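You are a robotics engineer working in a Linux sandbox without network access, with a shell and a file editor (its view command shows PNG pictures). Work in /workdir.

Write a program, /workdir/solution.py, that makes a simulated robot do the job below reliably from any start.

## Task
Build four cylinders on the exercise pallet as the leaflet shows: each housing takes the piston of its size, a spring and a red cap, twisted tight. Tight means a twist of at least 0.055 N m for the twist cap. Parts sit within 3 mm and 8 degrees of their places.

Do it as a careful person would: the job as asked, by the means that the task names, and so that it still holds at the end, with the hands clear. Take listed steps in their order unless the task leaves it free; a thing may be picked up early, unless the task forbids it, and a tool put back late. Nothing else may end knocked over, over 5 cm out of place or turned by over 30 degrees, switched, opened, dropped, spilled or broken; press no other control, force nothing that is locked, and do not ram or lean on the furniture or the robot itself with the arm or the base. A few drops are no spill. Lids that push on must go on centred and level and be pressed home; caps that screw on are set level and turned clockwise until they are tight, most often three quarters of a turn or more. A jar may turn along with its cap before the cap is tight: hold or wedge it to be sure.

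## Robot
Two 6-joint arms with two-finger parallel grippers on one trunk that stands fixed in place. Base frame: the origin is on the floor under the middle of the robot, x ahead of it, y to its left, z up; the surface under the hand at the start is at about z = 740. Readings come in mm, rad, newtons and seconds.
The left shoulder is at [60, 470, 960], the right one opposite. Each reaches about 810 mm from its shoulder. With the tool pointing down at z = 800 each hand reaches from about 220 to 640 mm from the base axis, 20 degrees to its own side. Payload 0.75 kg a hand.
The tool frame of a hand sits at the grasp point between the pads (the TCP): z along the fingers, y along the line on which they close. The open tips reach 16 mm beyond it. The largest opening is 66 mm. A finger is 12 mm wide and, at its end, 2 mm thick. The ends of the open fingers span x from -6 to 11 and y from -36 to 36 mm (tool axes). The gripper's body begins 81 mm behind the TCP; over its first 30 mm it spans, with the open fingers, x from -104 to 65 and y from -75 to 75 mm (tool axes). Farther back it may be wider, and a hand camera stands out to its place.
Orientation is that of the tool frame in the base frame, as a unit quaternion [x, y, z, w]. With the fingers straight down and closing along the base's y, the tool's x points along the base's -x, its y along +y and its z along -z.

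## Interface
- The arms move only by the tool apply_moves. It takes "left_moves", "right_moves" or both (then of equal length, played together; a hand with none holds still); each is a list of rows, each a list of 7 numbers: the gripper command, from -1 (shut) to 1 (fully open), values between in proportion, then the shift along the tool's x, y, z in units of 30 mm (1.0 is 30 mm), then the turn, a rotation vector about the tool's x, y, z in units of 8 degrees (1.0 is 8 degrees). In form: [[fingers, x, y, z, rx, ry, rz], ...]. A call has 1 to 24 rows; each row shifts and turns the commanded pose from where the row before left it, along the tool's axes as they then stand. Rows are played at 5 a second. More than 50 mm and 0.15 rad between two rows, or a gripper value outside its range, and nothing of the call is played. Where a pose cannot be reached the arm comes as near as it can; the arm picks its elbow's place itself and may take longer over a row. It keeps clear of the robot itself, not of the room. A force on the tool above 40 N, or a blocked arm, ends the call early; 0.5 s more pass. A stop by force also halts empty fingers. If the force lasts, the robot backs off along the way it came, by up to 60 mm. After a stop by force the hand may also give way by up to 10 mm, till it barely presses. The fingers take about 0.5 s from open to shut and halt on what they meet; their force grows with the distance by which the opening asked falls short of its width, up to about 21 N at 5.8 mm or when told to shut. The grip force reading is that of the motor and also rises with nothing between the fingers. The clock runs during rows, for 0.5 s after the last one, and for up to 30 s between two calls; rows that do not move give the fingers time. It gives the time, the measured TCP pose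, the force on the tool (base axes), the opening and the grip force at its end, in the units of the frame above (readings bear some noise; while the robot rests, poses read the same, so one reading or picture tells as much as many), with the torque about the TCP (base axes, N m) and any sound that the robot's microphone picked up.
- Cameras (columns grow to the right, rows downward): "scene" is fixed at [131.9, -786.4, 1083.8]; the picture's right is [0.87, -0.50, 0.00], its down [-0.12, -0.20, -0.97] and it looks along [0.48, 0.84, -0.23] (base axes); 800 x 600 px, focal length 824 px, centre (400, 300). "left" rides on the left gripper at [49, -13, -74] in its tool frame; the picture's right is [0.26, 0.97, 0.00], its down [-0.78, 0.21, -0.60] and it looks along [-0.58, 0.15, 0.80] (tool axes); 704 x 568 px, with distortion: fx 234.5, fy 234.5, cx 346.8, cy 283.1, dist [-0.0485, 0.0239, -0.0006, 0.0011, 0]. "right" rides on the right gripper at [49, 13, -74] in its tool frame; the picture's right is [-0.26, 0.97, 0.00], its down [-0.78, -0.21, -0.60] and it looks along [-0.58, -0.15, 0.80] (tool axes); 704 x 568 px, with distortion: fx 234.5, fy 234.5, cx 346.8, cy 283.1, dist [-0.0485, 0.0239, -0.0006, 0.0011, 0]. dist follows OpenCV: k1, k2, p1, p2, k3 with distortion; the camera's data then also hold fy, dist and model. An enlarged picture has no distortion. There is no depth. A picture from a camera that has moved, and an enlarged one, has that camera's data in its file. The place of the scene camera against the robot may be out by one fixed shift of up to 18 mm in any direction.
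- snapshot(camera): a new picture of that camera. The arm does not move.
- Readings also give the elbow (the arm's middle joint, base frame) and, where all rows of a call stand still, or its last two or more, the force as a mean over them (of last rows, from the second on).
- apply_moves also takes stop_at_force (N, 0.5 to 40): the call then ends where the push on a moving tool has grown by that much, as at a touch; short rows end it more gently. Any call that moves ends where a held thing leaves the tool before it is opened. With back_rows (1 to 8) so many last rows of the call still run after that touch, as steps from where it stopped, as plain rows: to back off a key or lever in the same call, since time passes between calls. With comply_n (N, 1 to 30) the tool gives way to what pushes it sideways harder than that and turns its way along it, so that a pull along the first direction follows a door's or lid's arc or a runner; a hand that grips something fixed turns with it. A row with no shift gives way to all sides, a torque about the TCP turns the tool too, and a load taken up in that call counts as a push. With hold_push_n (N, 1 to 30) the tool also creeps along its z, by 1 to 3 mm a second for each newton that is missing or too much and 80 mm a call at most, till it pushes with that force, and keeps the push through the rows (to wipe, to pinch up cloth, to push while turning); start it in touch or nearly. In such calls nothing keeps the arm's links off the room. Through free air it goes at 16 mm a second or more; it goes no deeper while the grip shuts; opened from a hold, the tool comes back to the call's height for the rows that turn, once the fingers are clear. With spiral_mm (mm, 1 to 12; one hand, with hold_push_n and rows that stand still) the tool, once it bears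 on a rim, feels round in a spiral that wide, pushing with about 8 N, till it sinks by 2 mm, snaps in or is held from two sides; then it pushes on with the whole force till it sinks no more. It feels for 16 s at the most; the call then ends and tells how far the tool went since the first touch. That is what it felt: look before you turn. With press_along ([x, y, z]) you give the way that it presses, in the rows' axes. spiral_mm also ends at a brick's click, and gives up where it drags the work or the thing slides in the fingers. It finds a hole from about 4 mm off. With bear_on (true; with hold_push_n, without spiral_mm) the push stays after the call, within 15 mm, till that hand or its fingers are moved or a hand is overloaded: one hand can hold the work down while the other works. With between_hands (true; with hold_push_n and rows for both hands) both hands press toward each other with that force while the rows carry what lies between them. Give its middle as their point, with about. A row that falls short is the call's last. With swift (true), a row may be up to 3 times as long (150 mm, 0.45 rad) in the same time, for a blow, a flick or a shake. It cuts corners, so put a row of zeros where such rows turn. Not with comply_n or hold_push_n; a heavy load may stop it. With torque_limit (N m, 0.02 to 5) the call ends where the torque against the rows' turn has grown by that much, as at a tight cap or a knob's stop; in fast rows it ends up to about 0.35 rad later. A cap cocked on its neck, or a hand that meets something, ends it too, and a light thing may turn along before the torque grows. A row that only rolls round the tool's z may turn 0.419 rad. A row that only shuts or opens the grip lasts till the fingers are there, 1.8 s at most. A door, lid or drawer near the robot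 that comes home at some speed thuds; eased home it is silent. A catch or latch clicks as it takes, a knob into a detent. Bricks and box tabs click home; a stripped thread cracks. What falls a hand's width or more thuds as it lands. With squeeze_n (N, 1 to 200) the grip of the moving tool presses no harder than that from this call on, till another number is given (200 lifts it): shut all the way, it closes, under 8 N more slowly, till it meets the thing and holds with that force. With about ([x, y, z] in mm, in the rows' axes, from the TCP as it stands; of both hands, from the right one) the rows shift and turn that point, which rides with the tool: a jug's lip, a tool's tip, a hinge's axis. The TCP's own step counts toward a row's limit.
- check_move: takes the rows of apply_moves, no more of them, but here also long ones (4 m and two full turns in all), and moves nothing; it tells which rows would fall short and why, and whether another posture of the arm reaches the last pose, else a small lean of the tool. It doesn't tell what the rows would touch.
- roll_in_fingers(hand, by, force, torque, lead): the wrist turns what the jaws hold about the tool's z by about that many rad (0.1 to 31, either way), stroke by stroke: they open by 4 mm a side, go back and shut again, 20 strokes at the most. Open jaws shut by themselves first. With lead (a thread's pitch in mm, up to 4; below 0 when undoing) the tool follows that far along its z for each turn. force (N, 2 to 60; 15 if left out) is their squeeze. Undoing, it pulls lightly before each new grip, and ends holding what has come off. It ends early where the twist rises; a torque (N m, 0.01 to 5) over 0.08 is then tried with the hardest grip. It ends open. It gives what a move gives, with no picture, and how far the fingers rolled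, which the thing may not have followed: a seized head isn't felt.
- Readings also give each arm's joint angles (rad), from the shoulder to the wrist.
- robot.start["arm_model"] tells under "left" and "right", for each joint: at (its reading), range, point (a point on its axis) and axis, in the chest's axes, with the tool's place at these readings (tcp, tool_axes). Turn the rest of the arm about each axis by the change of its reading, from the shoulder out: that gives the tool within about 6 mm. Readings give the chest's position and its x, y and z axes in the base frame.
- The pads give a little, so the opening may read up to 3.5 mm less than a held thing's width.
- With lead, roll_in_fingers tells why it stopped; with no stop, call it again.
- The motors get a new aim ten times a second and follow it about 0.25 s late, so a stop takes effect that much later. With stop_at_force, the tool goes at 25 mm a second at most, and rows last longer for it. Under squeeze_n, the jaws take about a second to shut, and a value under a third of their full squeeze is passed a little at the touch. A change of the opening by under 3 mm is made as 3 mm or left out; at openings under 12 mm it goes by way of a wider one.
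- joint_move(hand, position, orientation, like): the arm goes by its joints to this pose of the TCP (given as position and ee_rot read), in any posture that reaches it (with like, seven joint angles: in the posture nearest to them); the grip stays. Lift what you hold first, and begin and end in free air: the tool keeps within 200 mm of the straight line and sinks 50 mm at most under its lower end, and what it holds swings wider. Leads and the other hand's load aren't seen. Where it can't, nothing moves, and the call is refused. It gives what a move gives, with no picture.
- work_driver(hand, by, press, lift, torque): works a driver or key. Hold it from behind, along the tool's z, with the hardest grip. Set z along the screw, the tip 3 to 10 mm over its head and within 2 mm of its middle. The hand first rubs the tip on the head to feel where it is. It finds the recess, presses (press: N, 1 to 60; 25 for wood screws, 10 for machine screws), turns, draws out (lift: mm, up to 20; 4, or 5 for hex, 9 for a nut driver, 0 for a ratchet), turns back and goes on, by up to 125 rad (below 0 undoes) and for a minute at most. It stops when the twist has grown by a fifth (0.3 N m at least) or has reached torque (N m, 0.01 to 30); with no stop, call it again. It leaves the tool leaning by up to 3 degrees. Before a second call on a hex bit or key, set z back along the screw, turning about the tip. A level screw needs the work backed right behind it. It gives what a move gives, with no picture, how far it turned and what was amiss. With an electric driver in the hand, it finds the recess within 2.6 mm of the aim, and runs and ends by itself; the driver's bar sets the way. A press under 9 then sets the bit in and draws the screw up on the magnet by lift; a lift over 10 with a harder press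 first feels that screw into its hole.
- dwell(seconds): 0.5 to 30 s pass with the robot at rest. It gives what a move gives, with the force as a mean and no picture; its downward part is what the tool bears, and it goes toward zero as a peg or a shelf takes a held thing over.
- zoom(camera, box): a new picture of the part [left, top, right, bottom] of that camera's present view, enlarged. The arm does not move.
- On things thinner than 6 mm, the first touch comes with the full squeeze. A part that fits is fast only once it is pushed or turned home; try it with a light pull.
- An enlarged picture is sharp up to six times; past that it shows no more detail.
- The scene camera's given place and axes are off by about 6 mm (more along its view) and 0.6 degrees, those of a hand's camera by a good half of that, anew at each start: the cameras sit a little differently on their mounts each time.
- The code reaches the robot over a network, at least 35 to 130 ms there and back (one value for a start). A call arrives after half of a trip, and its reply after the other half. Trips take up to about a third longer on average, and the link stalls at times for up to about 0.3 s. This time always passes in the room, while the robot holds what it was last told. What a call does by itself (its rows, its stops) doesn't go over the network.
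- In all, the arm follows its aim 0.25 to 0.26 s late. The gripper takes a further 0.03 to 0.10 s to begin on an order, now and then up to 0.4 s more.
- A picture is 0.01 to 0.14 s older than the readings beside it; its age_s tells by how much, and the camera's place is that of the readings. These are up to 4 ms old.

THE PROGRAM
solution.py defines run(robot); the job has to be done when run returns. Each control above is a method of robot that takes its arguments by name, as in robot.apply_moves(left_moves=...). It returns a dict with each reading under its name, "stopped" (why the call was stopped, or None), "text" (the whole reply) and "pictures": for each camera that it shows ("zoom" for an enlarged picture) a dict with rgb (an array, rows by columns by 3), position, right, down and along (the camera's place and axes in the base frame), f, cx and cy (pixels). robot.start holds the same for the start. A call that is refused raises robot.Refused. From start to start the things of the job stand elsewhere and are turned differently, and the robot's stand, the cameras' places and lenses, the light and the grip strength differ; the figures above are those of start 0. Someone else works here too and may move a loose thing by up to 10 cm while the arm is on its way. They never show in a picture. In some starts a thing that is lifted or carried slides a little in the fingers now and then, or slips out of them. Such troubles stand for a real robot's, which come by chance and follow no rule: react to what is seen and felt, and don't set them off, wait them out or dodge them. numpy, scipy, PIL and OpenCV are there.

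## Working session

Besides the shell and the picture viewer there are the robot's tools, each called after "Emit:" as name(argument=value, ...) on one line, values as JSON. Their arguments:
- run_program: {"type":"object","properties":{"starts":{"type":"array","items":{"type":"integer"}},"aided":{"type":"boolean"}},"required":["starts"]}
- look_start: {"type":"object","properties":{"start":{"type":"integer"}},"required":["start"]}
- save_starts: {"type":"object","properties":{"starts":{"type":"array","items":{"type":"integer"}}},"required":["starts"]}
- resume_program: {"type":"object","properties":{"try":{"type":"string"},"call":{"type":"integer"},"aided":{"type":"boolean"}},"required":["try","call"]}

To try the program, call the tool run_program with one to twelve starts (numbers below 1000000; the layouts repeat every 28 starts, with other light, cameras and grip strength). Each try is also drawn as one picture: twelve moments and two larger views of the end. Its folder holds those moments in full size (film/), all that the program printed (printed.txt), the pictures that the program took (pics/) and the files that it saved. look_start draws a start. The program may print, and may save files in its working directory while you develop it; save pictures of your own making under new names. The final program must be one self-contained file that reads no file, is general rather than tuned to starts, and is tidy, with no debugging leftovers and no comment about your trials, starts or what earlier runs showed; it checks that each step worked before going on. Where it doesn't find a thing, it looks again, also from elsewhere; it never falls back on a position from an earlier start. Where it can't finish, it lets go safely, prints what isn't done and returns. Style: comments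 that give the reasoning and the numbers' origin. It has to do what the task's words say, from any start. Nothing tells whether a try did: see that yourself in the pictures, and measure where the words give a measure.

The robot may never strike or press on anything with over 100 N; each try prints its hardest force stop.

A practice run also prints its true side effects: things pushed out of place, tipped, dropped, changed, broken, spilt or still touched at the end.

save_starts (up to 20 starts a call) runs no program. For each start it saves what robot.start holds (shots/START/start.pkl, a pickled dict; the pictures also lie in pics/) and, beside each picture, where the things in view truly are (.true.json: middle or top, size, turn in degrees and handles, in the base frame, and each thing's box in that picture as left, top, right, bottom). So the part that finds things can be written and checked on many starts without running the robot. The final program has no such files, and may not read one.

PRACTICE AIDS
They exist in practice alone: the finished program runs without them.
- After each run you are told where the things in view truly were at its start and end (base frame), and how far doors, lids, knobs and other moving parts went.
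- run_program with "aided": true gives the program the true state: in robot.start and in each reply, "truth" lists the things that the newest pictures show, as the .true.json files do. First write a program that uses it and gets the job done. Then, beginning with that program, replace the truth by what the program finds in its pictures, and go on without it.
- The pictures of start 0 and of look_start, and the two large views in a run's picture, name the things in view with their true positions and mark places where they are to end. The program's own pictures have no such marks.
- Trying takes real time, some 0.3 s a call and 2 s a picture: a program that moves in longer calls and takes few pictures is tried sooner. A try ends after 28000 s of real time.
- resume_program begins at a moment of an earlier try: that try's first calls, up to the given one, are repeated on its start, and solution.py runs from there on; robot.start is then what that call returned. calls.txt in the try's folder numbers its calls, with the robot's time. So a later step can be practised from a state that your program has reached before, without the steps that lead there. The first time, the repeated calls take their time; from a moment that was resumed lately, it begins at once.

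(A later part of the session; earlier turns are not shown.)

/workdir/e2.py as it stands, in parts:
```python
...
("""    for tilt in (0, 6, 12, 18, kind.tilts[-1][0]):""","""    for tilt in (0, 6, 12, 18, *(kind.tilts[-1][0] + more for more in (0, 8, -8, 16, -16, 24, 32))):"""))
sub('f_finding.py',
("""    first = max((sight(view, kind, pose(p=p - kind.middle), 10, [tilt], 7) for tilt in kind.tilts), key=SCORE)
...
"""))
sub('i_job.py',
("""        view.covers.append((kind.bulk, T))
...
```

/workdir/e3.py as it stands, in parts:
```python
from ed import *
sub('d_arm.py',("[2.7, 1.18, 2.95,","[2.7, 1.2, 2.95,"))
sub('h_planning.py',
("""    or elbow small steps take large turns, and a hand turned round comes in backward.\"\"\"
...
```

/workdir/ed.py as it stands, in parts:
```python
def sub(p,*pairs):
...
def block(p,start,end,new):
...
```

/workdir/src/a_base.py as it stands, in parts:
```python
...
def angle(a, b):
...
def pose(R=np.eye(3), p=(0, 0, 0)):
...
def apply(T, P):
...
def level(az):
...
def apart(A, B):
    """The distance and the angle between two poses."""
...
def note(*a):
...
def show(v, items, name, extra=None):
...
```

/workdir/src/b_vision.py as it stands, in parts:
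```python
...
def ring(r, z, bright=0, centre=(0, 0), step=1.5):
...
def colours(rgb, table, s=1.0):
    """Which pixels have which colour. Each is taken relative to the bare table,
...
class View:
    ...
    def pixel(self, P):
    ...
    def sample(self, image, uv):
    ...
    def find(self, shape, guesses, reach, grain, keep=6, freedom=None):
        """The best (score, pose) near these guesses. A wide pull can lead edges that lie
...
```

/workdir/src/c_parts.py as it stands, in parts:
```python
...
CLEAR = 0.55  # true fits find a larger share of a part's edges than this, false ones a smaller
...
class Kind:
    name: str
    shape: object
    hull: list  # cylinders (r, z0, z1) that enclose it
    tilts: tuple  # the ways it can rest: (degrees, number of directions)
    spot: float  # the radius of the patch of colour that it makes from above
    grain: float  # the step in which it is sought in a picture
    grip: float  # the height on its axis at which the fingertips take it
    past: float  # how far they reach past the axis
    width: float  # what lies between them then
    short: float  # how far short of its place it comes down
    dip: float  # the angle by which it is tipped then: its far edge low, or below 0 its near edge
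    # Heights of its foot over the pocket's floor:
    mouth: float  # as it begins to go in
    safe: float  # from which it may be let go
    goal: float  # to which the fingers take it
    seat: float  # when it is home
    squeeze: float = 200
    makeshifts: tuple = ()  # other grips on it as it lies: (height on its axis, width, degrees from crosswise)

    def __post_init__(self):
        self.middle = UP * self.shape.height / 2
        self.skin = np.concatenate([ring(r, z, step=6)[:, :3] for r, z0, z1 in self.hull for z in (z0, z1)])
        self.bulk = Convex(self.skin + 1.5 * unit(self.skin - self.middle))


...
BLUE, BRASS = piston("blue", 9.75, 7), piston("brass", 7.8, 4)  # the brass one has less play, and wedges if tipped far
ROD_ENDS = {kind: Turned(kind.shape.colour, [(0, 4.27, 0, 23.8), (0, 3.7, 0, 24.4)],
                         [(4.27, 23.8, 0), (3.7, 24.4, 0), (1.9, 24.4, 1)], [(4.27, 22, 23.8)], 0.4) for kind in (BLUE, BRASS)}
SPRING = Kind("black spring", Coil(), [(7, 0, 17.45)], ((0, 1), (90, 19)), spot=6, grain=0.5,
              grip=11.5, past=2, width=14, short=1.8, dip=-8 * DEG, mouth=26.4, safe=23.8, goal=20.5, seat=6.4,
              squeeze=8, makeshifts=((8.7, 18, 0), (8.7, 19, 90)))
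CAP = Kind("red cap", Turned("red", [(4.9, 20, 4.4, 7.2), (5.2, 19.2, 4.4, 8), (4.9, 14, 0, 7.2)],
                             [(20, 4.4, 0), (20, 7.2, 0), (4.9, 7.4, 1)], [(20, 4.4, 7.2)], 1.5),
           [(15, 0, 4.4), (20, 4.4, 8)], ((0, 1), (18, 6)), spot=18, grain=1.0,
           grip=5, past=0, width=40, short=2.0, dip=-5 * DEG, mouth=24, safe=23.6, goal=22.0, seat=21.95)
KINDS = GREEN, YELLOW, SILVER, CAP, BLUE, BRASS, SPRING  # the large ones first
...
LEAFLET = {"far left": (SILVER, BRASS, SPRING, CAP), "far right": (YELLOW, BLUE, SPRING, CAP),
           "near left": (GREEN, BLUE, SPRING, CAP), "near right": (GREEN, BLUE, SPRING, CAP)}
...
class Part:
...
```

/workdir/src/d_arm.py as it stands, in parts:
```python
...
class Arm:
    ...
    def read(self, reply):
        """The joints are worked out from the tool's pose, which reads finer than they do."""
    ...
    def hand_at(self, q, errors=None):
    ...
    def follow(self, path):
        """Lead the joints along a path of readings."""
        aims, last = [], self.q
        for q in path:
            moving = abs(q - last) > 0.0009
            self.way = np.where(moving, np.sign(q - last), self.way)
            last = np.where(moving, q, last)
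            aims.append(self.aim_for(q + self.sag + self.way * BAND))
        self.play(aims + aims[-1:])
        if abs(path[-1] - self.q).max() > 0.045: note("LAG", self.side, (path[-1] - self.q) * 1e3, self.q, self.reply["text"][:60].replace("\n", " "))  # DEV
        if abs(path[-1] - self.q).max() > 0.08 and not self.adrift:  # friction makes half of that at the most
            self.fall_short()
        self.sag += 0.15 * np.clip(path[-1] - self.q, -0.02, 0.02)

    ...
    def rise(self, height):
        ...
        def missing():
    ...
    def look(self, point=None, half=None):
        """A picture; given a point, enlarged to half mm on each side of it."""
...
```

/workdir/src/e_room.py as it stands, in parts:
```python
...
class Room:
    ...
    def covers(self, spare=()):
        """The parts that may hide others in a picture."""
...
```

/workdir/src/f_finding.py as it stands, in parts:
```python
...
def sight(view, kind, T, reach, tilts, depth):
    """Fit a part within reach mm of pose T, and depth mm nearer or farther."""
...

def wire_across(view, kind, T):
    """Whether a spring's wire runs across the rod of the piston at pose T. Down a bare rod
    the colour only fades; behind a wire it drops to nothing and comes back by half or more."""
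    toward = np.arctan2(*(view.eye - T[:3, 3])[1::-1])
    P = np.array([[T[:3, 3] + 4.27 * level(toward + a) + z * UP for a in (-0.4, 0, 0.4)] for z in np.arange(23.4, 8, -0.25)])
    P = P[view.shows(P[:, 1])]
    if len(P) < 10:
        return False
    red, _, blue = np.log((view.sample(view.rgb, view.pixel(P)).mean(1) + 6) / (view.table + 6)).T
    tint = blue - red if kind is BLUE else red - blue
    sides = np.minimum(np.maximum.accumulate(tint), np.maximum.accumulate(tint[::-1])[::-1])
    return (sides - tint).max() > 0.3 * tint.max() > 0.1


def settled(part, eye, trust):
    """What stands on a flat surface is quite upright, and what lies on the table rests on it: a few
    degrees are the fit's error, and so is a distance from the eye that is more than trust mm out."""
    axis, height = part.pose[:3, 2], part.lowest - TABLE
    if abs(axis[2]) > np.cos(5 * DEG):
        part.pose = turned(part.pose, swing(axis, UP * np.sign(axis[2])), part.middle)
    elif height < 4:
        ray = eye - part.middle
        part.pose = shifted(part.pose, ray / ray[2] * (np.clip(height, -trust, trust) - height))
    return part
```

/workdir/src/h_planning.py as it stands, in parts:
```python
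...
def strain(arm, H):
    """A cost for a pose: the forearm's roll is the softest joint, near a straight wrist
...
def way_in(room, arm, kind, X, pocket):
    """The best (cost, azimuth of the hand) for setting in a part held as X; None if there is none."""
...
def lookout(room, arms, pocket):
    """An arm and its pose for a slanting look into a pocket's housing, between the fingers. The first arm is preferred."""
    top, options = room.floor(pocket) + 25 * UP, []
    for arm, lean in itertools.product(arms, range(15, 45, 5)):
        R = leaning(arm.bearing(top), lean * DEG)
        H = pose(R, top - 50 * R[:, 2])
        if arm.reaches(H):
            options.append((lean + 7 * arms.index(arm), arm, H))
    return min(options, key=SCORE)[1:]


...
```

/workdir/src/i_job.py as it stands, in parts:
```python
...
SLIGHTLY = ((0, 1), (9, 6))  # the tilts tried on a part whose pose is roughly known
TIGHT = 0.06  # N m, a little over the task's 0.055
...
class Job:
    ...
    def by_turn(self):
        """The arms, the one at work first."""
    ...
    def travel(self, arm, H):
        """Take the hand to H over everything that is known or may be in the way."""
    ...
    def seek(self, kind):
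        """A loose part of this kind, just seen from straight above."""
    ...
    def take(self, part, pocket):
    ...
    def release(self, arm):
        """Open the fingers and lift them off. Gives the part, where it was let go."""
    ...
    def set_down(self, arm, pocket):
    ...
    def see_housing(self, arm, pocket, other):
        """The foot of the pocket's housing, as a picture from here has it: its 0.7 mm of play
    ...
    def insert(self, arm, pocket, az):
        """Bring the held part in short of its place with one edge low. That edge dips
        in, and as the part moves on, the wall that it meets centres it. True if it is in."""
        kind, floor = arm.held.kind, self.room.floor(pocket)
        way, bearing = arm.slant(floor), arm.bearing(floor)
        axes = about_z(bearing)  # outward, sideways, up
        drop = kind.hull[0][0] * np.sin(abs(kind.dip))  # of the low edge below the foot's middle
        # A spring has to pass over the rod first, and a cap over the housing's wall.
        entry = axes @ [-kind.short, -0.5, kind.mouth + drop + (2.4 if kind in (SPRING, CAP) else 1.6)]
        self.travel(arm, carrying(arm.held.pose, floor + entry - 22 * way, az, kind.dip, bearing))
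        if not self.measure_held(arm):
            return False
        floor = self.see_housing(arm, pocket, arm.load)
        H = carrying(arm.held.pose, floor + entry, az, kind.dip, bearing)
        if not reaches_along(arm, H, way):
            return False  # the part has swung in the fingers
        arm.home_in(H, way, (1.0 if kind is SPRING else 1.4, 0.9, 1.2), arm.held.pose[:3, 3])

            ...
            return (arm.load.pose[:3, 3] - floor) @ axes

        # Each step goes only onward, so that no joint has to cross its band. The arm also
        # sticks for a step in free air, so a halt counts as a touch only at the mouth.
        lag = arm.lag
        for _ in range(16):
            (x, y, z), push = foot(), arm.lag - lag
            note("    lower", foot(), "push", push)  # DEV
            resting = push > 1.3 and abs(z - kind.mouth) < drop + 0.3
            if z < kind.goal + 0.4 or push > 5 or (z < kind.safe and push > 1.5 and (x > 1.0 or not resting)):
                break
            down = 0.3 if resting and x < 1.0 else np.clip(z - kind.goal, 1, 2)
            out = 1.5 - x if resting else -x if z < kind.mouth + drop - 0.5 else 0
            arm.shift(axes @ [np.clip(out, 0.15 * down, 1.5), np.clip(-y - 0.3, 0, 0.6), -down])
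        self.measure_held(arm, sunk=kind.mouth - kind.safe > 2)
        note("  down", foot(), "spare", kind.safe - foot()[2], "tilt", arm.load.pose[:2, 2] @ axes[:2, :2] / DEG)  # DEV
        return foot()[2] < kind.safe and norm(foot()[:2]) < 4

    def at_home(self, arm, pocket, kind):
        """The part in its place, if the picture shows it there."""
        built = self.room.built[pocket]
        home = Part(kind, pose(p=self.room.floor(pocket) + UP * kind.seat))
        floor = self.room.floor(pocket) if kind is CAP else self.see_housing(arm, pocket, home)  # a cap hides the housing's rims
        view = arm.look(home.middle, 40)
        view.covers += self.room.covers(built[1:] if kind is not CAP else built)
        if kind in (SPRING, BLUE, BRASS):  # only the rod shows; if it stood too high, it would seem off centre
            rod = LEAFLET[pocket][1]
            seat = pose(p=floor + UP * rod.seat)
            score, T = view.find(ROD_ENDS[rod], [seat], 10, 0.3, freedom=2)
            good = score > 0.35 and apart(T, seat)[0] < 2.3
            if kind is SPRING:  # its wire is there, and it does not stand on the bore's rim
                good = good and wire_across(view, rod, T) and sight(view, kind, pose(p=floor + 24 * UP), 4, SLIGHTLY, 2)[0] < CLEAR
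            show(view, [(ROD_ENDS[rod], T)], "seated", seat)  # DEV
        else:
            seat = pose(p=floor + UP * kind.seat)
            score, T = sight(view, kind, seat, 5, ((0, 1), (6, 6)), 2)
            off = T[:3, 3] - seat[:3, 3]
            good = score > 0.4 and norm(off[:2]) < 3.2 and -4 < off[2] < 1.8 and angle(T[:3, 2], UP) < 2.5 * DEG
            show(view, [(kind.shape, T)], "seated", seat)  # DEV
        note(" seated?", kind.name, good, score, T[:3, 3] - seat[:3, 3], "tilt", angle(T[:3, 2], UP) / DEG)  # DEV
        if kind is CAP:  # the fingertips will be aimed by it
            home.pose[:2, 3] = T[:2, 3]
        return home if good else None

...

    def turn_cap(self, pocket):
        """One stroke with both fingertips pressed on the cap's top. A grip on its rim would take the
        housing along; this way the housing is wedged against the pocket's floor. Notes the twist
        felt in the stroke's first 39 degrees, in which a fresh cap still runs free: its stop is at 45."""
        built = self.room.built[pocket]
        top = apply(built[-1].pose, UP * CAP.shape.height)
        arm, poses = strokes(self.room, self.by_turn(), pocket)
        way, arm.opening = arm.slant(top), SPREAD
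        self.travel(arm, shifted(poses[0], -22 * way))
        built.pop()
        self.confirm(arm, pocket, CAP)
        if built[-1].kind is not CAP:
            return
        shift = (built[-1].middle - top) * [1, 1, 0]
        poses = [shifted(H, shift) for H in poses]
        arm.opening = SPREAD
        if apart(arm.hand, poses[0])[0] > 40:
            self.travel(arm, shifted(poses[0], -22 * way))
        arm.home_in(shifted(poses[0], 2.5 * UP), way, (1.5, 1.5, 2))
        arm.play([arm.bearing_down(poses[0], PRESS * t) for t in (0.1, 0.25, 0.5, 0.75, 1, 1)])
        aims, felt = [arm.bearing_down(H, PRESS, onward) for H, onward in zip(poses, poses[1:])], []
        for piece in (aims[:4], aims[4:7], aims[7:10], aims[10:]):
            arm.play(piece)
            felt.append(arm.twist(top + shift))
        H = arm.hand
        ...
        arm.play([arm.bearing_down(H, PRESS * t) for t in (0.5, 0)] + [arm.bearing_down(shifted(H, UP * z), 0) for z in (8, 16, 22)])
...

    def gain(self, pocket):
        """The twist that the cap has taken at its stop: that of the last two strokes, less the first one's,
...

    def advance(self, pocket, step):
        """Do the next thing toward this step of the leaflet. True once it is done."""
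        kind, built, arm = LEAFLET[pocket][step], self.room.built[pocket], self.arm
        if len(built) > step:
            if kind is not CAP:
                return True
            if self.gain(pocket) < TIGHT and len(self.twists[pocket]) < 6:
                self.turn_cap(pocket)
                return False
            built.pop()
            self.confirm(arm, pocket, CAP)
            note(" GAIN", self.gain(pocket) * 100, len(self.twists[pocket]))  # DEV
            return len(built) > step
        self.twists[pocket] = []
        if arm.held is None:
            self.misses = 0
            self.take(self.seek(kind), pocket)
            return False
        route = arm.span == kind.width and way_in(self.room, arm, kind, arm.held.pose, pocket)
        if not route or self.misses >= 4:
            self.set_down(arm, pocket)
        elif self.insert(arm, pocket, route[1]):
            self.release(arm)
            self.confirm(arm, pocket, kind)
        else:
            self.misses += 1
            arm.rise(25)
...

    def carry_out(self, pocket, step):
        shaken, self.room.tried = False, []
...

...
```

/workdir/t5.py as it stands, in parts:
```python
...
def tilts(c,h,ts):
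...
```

```bash
cd /workdir && rm -rf src_bak_051 && cp -r src src_bak_051 && cat > e1.py <<'E'
from ed import *
sub('c_parts.py',
('''    squeeze: float = 200
''','''    hover: float = 1.6  # how far over the mouth it is lined up; more if the piston's rod stands in its way
    firm: float = 1.5  # the push, in mm of the hand's lag, at which it goes no further
    squeeze: float = 200
'''),
("              squeeze=8, makeshifts","              hover=2.4, squeeze=8, makeshifts"),
("short=2.0, dip=-5 * DEG, mouth=24, safe=23.6, goal=22.0, seat=21.95)","short=2.8, dip=2 * DEG, mouth=25.4, safe=24.7, goal=22.6, seat=21.95,\n           hover=2.9, firm=3)"))
block('f_finding.py','def wire_across','def settled','''def coiled_round(view, T):
    """Whether a spring stands round the rod of the piston at pose T. Beside a bare rod the colour
    changes smoothly, and this measure of its kinks is about 0.1; a wire makes it 0.2 to 0.7."""
    level_with_top = T[:3, 3] + 20.5 * UP
    toward = np.arctan2(*(view.eye - level_with_top)[1::-1])
    across = np.arange(4.7, 7.7, 0.15)[:, None] * level(toward + np.pi / 2)
    P = np.array([level_with_top + d * level(toward) + side * across for d in np.arange(-2.5, 2.6, 0.5) for side in (1, -1)])
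    lines = view.sample(view.smooth, view.pixel(P)) / np.sqrt(view.table + 8)
    return np.median(norm(lines[:, 8:] + lines[:, :-8] - 2 * lines[:, 4:-4], axis=-1).max(1)) > 0.15


def end_bare(view, kind, T):
    """Whether the end of the piston's rod shows all round: a spring that stood too high would cross it."""
    P = apply(T, ring(2.9, 24.4, step=0.3)[:, :3])
    return colours(view.sample(view.rgb, view.pixel(P)[None]), view.table, 0.7)[kind.shape.colour].mean() > 0.93


''')
sub('d_arm.py',
('''        if abs(path[-1] - self.q).max() > 0.08 and not self.adrift:  # friction makes half of that at the most
''','''        d, a = apart(self.hand, self.hand_at(path[-1]))
        if d > 15 or a > 0.05: note("LAG", self.side, d, a)  # DEV
        if (d > 35 or a > 0.1) and not self.adrift:  # friction makes half of that at the most
'''))
s=open('src/d_arm.py').read(); s=''.join(l for l in s.splitlines(True) if not l.startswith('        if abs(path[-1] - self.q).max() > 0.045')); open('src/d_arm.py','w').write(s)
sub('h_planning.py',("options.append((lean + 7 * arms.index(arm), arm, H))","options.append((lean + 8 * strain(arm, H) + 7 * arms.index(arm), arm, H))"))
sub('i_job.py',
('''        # A spring has to pass over the rod first, and a cap over the housing's wall.
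        entry = axes @ [-kind.short, -0.5, kind.mouth + drop + (2.4 if kind in (SPRING, CAP) else 1.6)]
''','''        entry = axes @ [-kind.short, -0.5, kind.mouth + drop + kind.hover]
'''),
('''            resting = push > 1.3 and abs(z - kind.mouth) < drop + 0.3
            if z < kind.goal + 0.4 or push > 5 or (z < kind.safe and push > 1.5 and (x > 1.0 or not resting)):
''','''            resting = push > 1.3 and kind.mouth - drop - 0.3 < z < entry[2] - 1.3
            if z < kind.goal + 0.4 or push > 5 or (z < kind.safe and push > kind.firm and (x > 1.0 or not resting)):
'''),
('''        built.pop()
        self.confirm(arm, pocket, CAP)
        if built[-1].kind is not CAP:
            return
''','''        if not self.confirm(pocket):
            return
'''))
block('i_job.py','    def at_home','    def turn_cap','''    def at_home(self, pocket):
        """Whether the picture shows the pocket's last part in its place."""
        arm, built, floor = self.arm, self.room.built[pocket], self.room.floor(pocket)
        part, kind = built[-1], built[-1].kind
        inside = kind in (SPRING, BLUE, BRASS)
        if inside:
            floor = self.see_housing(arm, pocket, part)
        view = arm.look(part.middle, 40)
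        view.covers += self.room.covers(built[1:] if inside else built)
        if inside:  # only the rod shows; if it stood too high, it would seem off centre
            rod = built[1].kind
            seat = pose(p=floor + UP * rod.seat)
            score, T = view.find(ROD_ENDS[rod], [seat], 10, 0.3, freedom=2)
            good = score > 0.35 and apart(T, seat)[0] < 2.3
            if kind is SPRING:
                good = good and coiled_round(view, T) and end_bare(view, rod, T)
            show(view, [(ROD_ENDS[rod], T)], "seated", seat)  # DEV
        else:
            seat = pose(p=floor + UP * kind.seat)
            score, T = sight(view, kind, seat, 5, ((0, 1), (6, 6)), 2)
            off = T[:3, 3] - seat[:3, 3]
            # Until it is pressed, a cap may ride 2 mm high on its spring.
            riding = 1.5 if kind is CAP and not self.twists[pocket] else 0
            good = score > 0.4 and norm(off[:2]) < 3.2 and -4 < off[2] < 1.8 + riding and angle(T[:3, 2], UP) < (2.5 + riding / 2) * DEG
            if good and kind is CAP:  # the fingertips will be aimed by it
                part.pose[:2, 3] = T[:2, 3]
            show(view, [(kind.shape, T)], "seated", seat)  # DEV
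        note(" seated?", kind.name, good, score, T[:3, 3] - seat[:3, 3], "tilt", angle(T[:3, 2], UP) / DEG)  # DEV
        return good

    def confirm(self, pocket):
        """Check on the pocket's last part, from two places if need be. If it is
        not home, it then counts as loose where it is seen, or else as missing."""
        room, floor = self.room, self.room.floor(pocket)
        if self.at_home(pocket):
            return True
        arm, H = lookout(room, self.by_turn(), pocket)
        arm.opening = 56
        self.travel(arm, H)
        if self.at_home(pocket):
            return True
        kind = room.built[pocket].pop().kind
        view = arm.look(floor + UP * (kind.mouth + 8), 50)
        view.covers += room.covers()
        score, T = sight(view, kind, pose(p=floor + UP * kind.mouth), 14, SLIGHTLY + kind.tilts[1:], 5)
        note(" astray", score, T[:3, 3] - floor, "tilt", angle(T[:3, 2], UP) / DEG)  # DEV
        show(view, [(kind.shape, T)], "astray")  # DEV
        if score > CLEAR - 0.1:
            room.loose.append(Part(kind, T))
        else:
            self.last_seen[kind] = floor
        return False

''')
block('i_job.py','    def advance','    def carry_out','''    def advance(self, pocket, step):
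        """Do the next thing toward this step of the leaflet. True once it is done."""
        kind, built, arm = LEAFLET[pocket][step], self.room.built[pocket], self.arm
        if len(built) > step:
            if kind is CAP and self.gain(pocket) < TIGHT and len(self.twists[pocket]) < 6:
                self.turn_cap(pocket)
                return False
            if kind is CAP: note(" GAIN", self.gain(pocket) * 100, len(self.twists[pocket]))  # DEV
            return self.confirm(pocket)
        self.twists[pocket] = []
        if arm.held is None:
            self.misses = 0
            self.take(self.seek(kind), pocket)
            return False
        route = arm.span == kind.width and way_in(self.room, arm, kind, arm.held.pose, pocket)
        if not route or self.misses >= 4:
            self.set_down(arm, pocket)
        elif self.insert(arm, pocket, route[1]):
            built.append(Part(kind, pose(p=self.room.floor(pocket) + UP * kind.seat)))
            self.release(arm)
        else:
            self.misses += 1
            arm.rise(25)
        return False

''')
E
python3 e1.py && cat src/g_calibration.py | sed -n 1,133p && ./go.sh zzz && cat solution.py
```

```text
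from f_finding import *  # DEV
# ---------------------------------------------------------------- calibration
# The readings are degrees away from the truth. The errors behave like fixed
# offsets of the joints, so a few looks at the pallet find them for this start.


class Unfinished(Exception):
    """The job cannot go on."""


def viewpoint(arm, p):
    """A pose from which the camera looks down on p from 240 mm, clear of the fingers."""
    for lean in range(10, 50, 5):
        R = leaning(arm.bearing(p), lean * DEG)
        H = pose(R, p - R @ (arm.mount()[:3, 3] + 240 * about_y(-7 * DEG)[:, 2]))
        if arm.reaches(H) and apply(H, hand_points(66))[:, 0].min() > BODY:
            return H
    return None


def sweep(arm, H):
    arm.follow(arm.arc(arm.joints(H)))


def see_own_fingers(arm):
    """Find where the camera sits against the fingertips."""
    offsets = []
    for opening in (20, 40, 30, 50):
        arm.fingers(opening)
        view = arm.look(arm.hand[:3, 3], 52)
        view.covers = []
        guesses = view.at_depths([arm.hand], np.zeros(3), np.arange(-12, 13, 2))
        score, T = view.find(Fingers(arm.width), guesses, 15, 0.4)
        note("fingers", arm.side, score, (inv(arm.hand) @ T)[:3, 3])  # DEV
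        if score > 0.5:
            offsets.append((inv(arm.hand) @ T)[:3, 3])
        if len(offsets) == 2:
            arm.given_mount = shifted(arm.given_mount, -np.mean(offsets, 0))
            return arm.fingers(66)
    raise Unfinished(f"the {arm.side} camera does not show its fingers")


def see_table(arm):
    """Take the colour of the bare table under the hand."""
    ground = Ground(arm.look(), np.array([*arm.hand[:2, 3], TABLE]), 60)
    arm.table = np.median(ground.rgb[ground.seen], 0)


def seek_pallet(view, places):
    """Fit the pallet near one of these places, allowing for an arm that is not yet calibrated."""
    def fit(p, reach):
        guesses = [G for turn in range(-9, 10, 3) for G in tipped(pose(about_z(turn * DEG), p), np.zeros(3), ((0, 1), (4, 4)))]
        score, T = view.find(PALLET, view.at_depths(guesses, np.zeros(3), (-14, -7, 0, 7, 14)), reach, 1.5, keep=8)
        # Two pockets alone would also fit one row further on, so most of the plate must show.
        return score * min(1, view.shows(apply(T, PALLET.top[:, :3])).mean() / 0.8), T

    score, T = max((fit(p, 45) for p in places), key=SCORE)
    # Away from where a search began the perspective is another, so it begins anew where it ended.
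    again = fit(view.eye + (T[:3, 3] - view.eye) * (PLATE - view.eye[2]) / (T[2, 3] - view.eye[2]), 15)
    return max((score, T), again, key=SCORE)


def find_pallet(arm):
    """Look down on the table in front of the trunk, from the middle outward.
    Gives the picture that shows the pallet, and its pose."""
    for x, y in itertools.product((520, 420, 620), (40, 150, -70)):
        H = viewpoint(arm, np.array([x, y, TABLE + 25]))
        if H is not None:
            sweep(arm, H)
            view = arm.look([x, y, PLATE], 150)
            score, T = seek_pallet(view, [np.array([x, y + dy, PLATE]) for dy in (0, 50, -50)])
            note("pallet", score, T[:3, 3], rotvec(T[:3, :3]) / DEG)  # DEV
            if score > 0.55:
                return view, T
    raise Unfinished(f"the {arm.side} camera did not find the pallet")


def adjust(arms, sightings, pallet):
    """Choose both arms' errors and the pallet's place so that all sightings
    (arm, joints, pallet in the camera's frame) agree. Gives the pallet's pose."""
    spread = np.r_[[3 * DEG] * 3, [6 * DEG] * 3, [DEG] * 3, [3.0] * 3]  # of the errors, weighed against 1 mm

    def pallet_at(x):
        return pose(about_z(x[26]), [x[24], x[25], PLATE])

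    def misses(x):
        out = [x[:12] / spread, x[12:24] / spread]
        for arm, q, seen in sightings:
            errors = x[12 * arms.index(arm):][:12]
            H = arm.hand_at(q, errors)
            off = pallet_at(x) @ inv(H @ arm.mount(errors) @ seen)
            out += [apply(off, H[:3, 3]) - H[:3, 3], 2.5 * rotvec(off[:3, :3]) / DEG]
        return np.concatenate(out)

    start = np.r_[arms[0].errors, arms[1].errors, pallet[:2, 3], np.arctan2(pallet[1, 0], pallet[0, 0])]
    fit = least_squares(misses, start, loss="soft_l1", x_scale="jac")
    arms[0].errors, arms[1].errors = fit.x[:12], fit.x[12:24]
    adjust.rms = np.sqrt(np.mean(fit.fun[24:] ** 2))  # DEV
    return pallet_at(fit.x)


def calibrate(arms):
    """Gives the pallet's pose. The first arm ends at home, the second over the pallet."""
    for arm in arms:
        sweep(arm, arm.home)
        see_table(arm)
        see_own_fingers(arm)
    sightings = []
    for arm in arms:
        view, T = find_pallet(arm)
        sightings.append((arm, arm.q, inv(view.camera) @ T))
        pallet, count = adjust(arms, sightings, T), 0
        # Turn, lean and roll in degrees, and height: each works other joints.
        for turn, lean, roll, height in ((0, 25, 35, 70), (0, 25, -35, 70), (-30, 42, 0, 60), (30, 42, 0, 60),
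                                         (0, 30, 0, 60), (15, 35, 15, 80), (-15, 35, -15, 80)):
            R = leaning(arm.bearing(pallet[:3, 3]) + turn * DEG, lean * DEG, roll * DEG)
            H = pose(R, pallet[:3, 3] - R @ [15, 0, height / np.cos(lean * DEG)])
            if count < 4 and arm.reaches(H):
                sweep(arm, H)
                view = arm.look(pallet[:3, 3], 100)
                score, T = view.find(PALLET, [pallet], 15, 1.0)
                if score < 0.65:
                    score, T = seek_pallet(view, [pallet[:3, 3]])
                note("pallet", arm.side, score, T[:3, 3], rotvec(T[:3, :3]) / DEG)  # DEV
                if score > 0.55:
                    sightings.append((arm, arm.q, inv(view.camera) @ T))
                    pallet, count = adjust(arms, sightings, pallet), count + 1
        if count < 3:
            raise Unfinished(f"the {arm.side} camera did not make out the pallet")
        if arm is arms[0]:
            sweep(arm, arm.home)
    note("calibrated", adjust.rms, pallet[:3, 3], np.arctan2(pallet[1, 0], pallet[0, 0]) / DEG, [a.errors[:9] / DEG for a in arms])  # DEV
    return pallet
import sys; sys.path.insert(0,'/workdir')
import devrun
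def run(robot): devrun.main(robot,stop='zzz')
```

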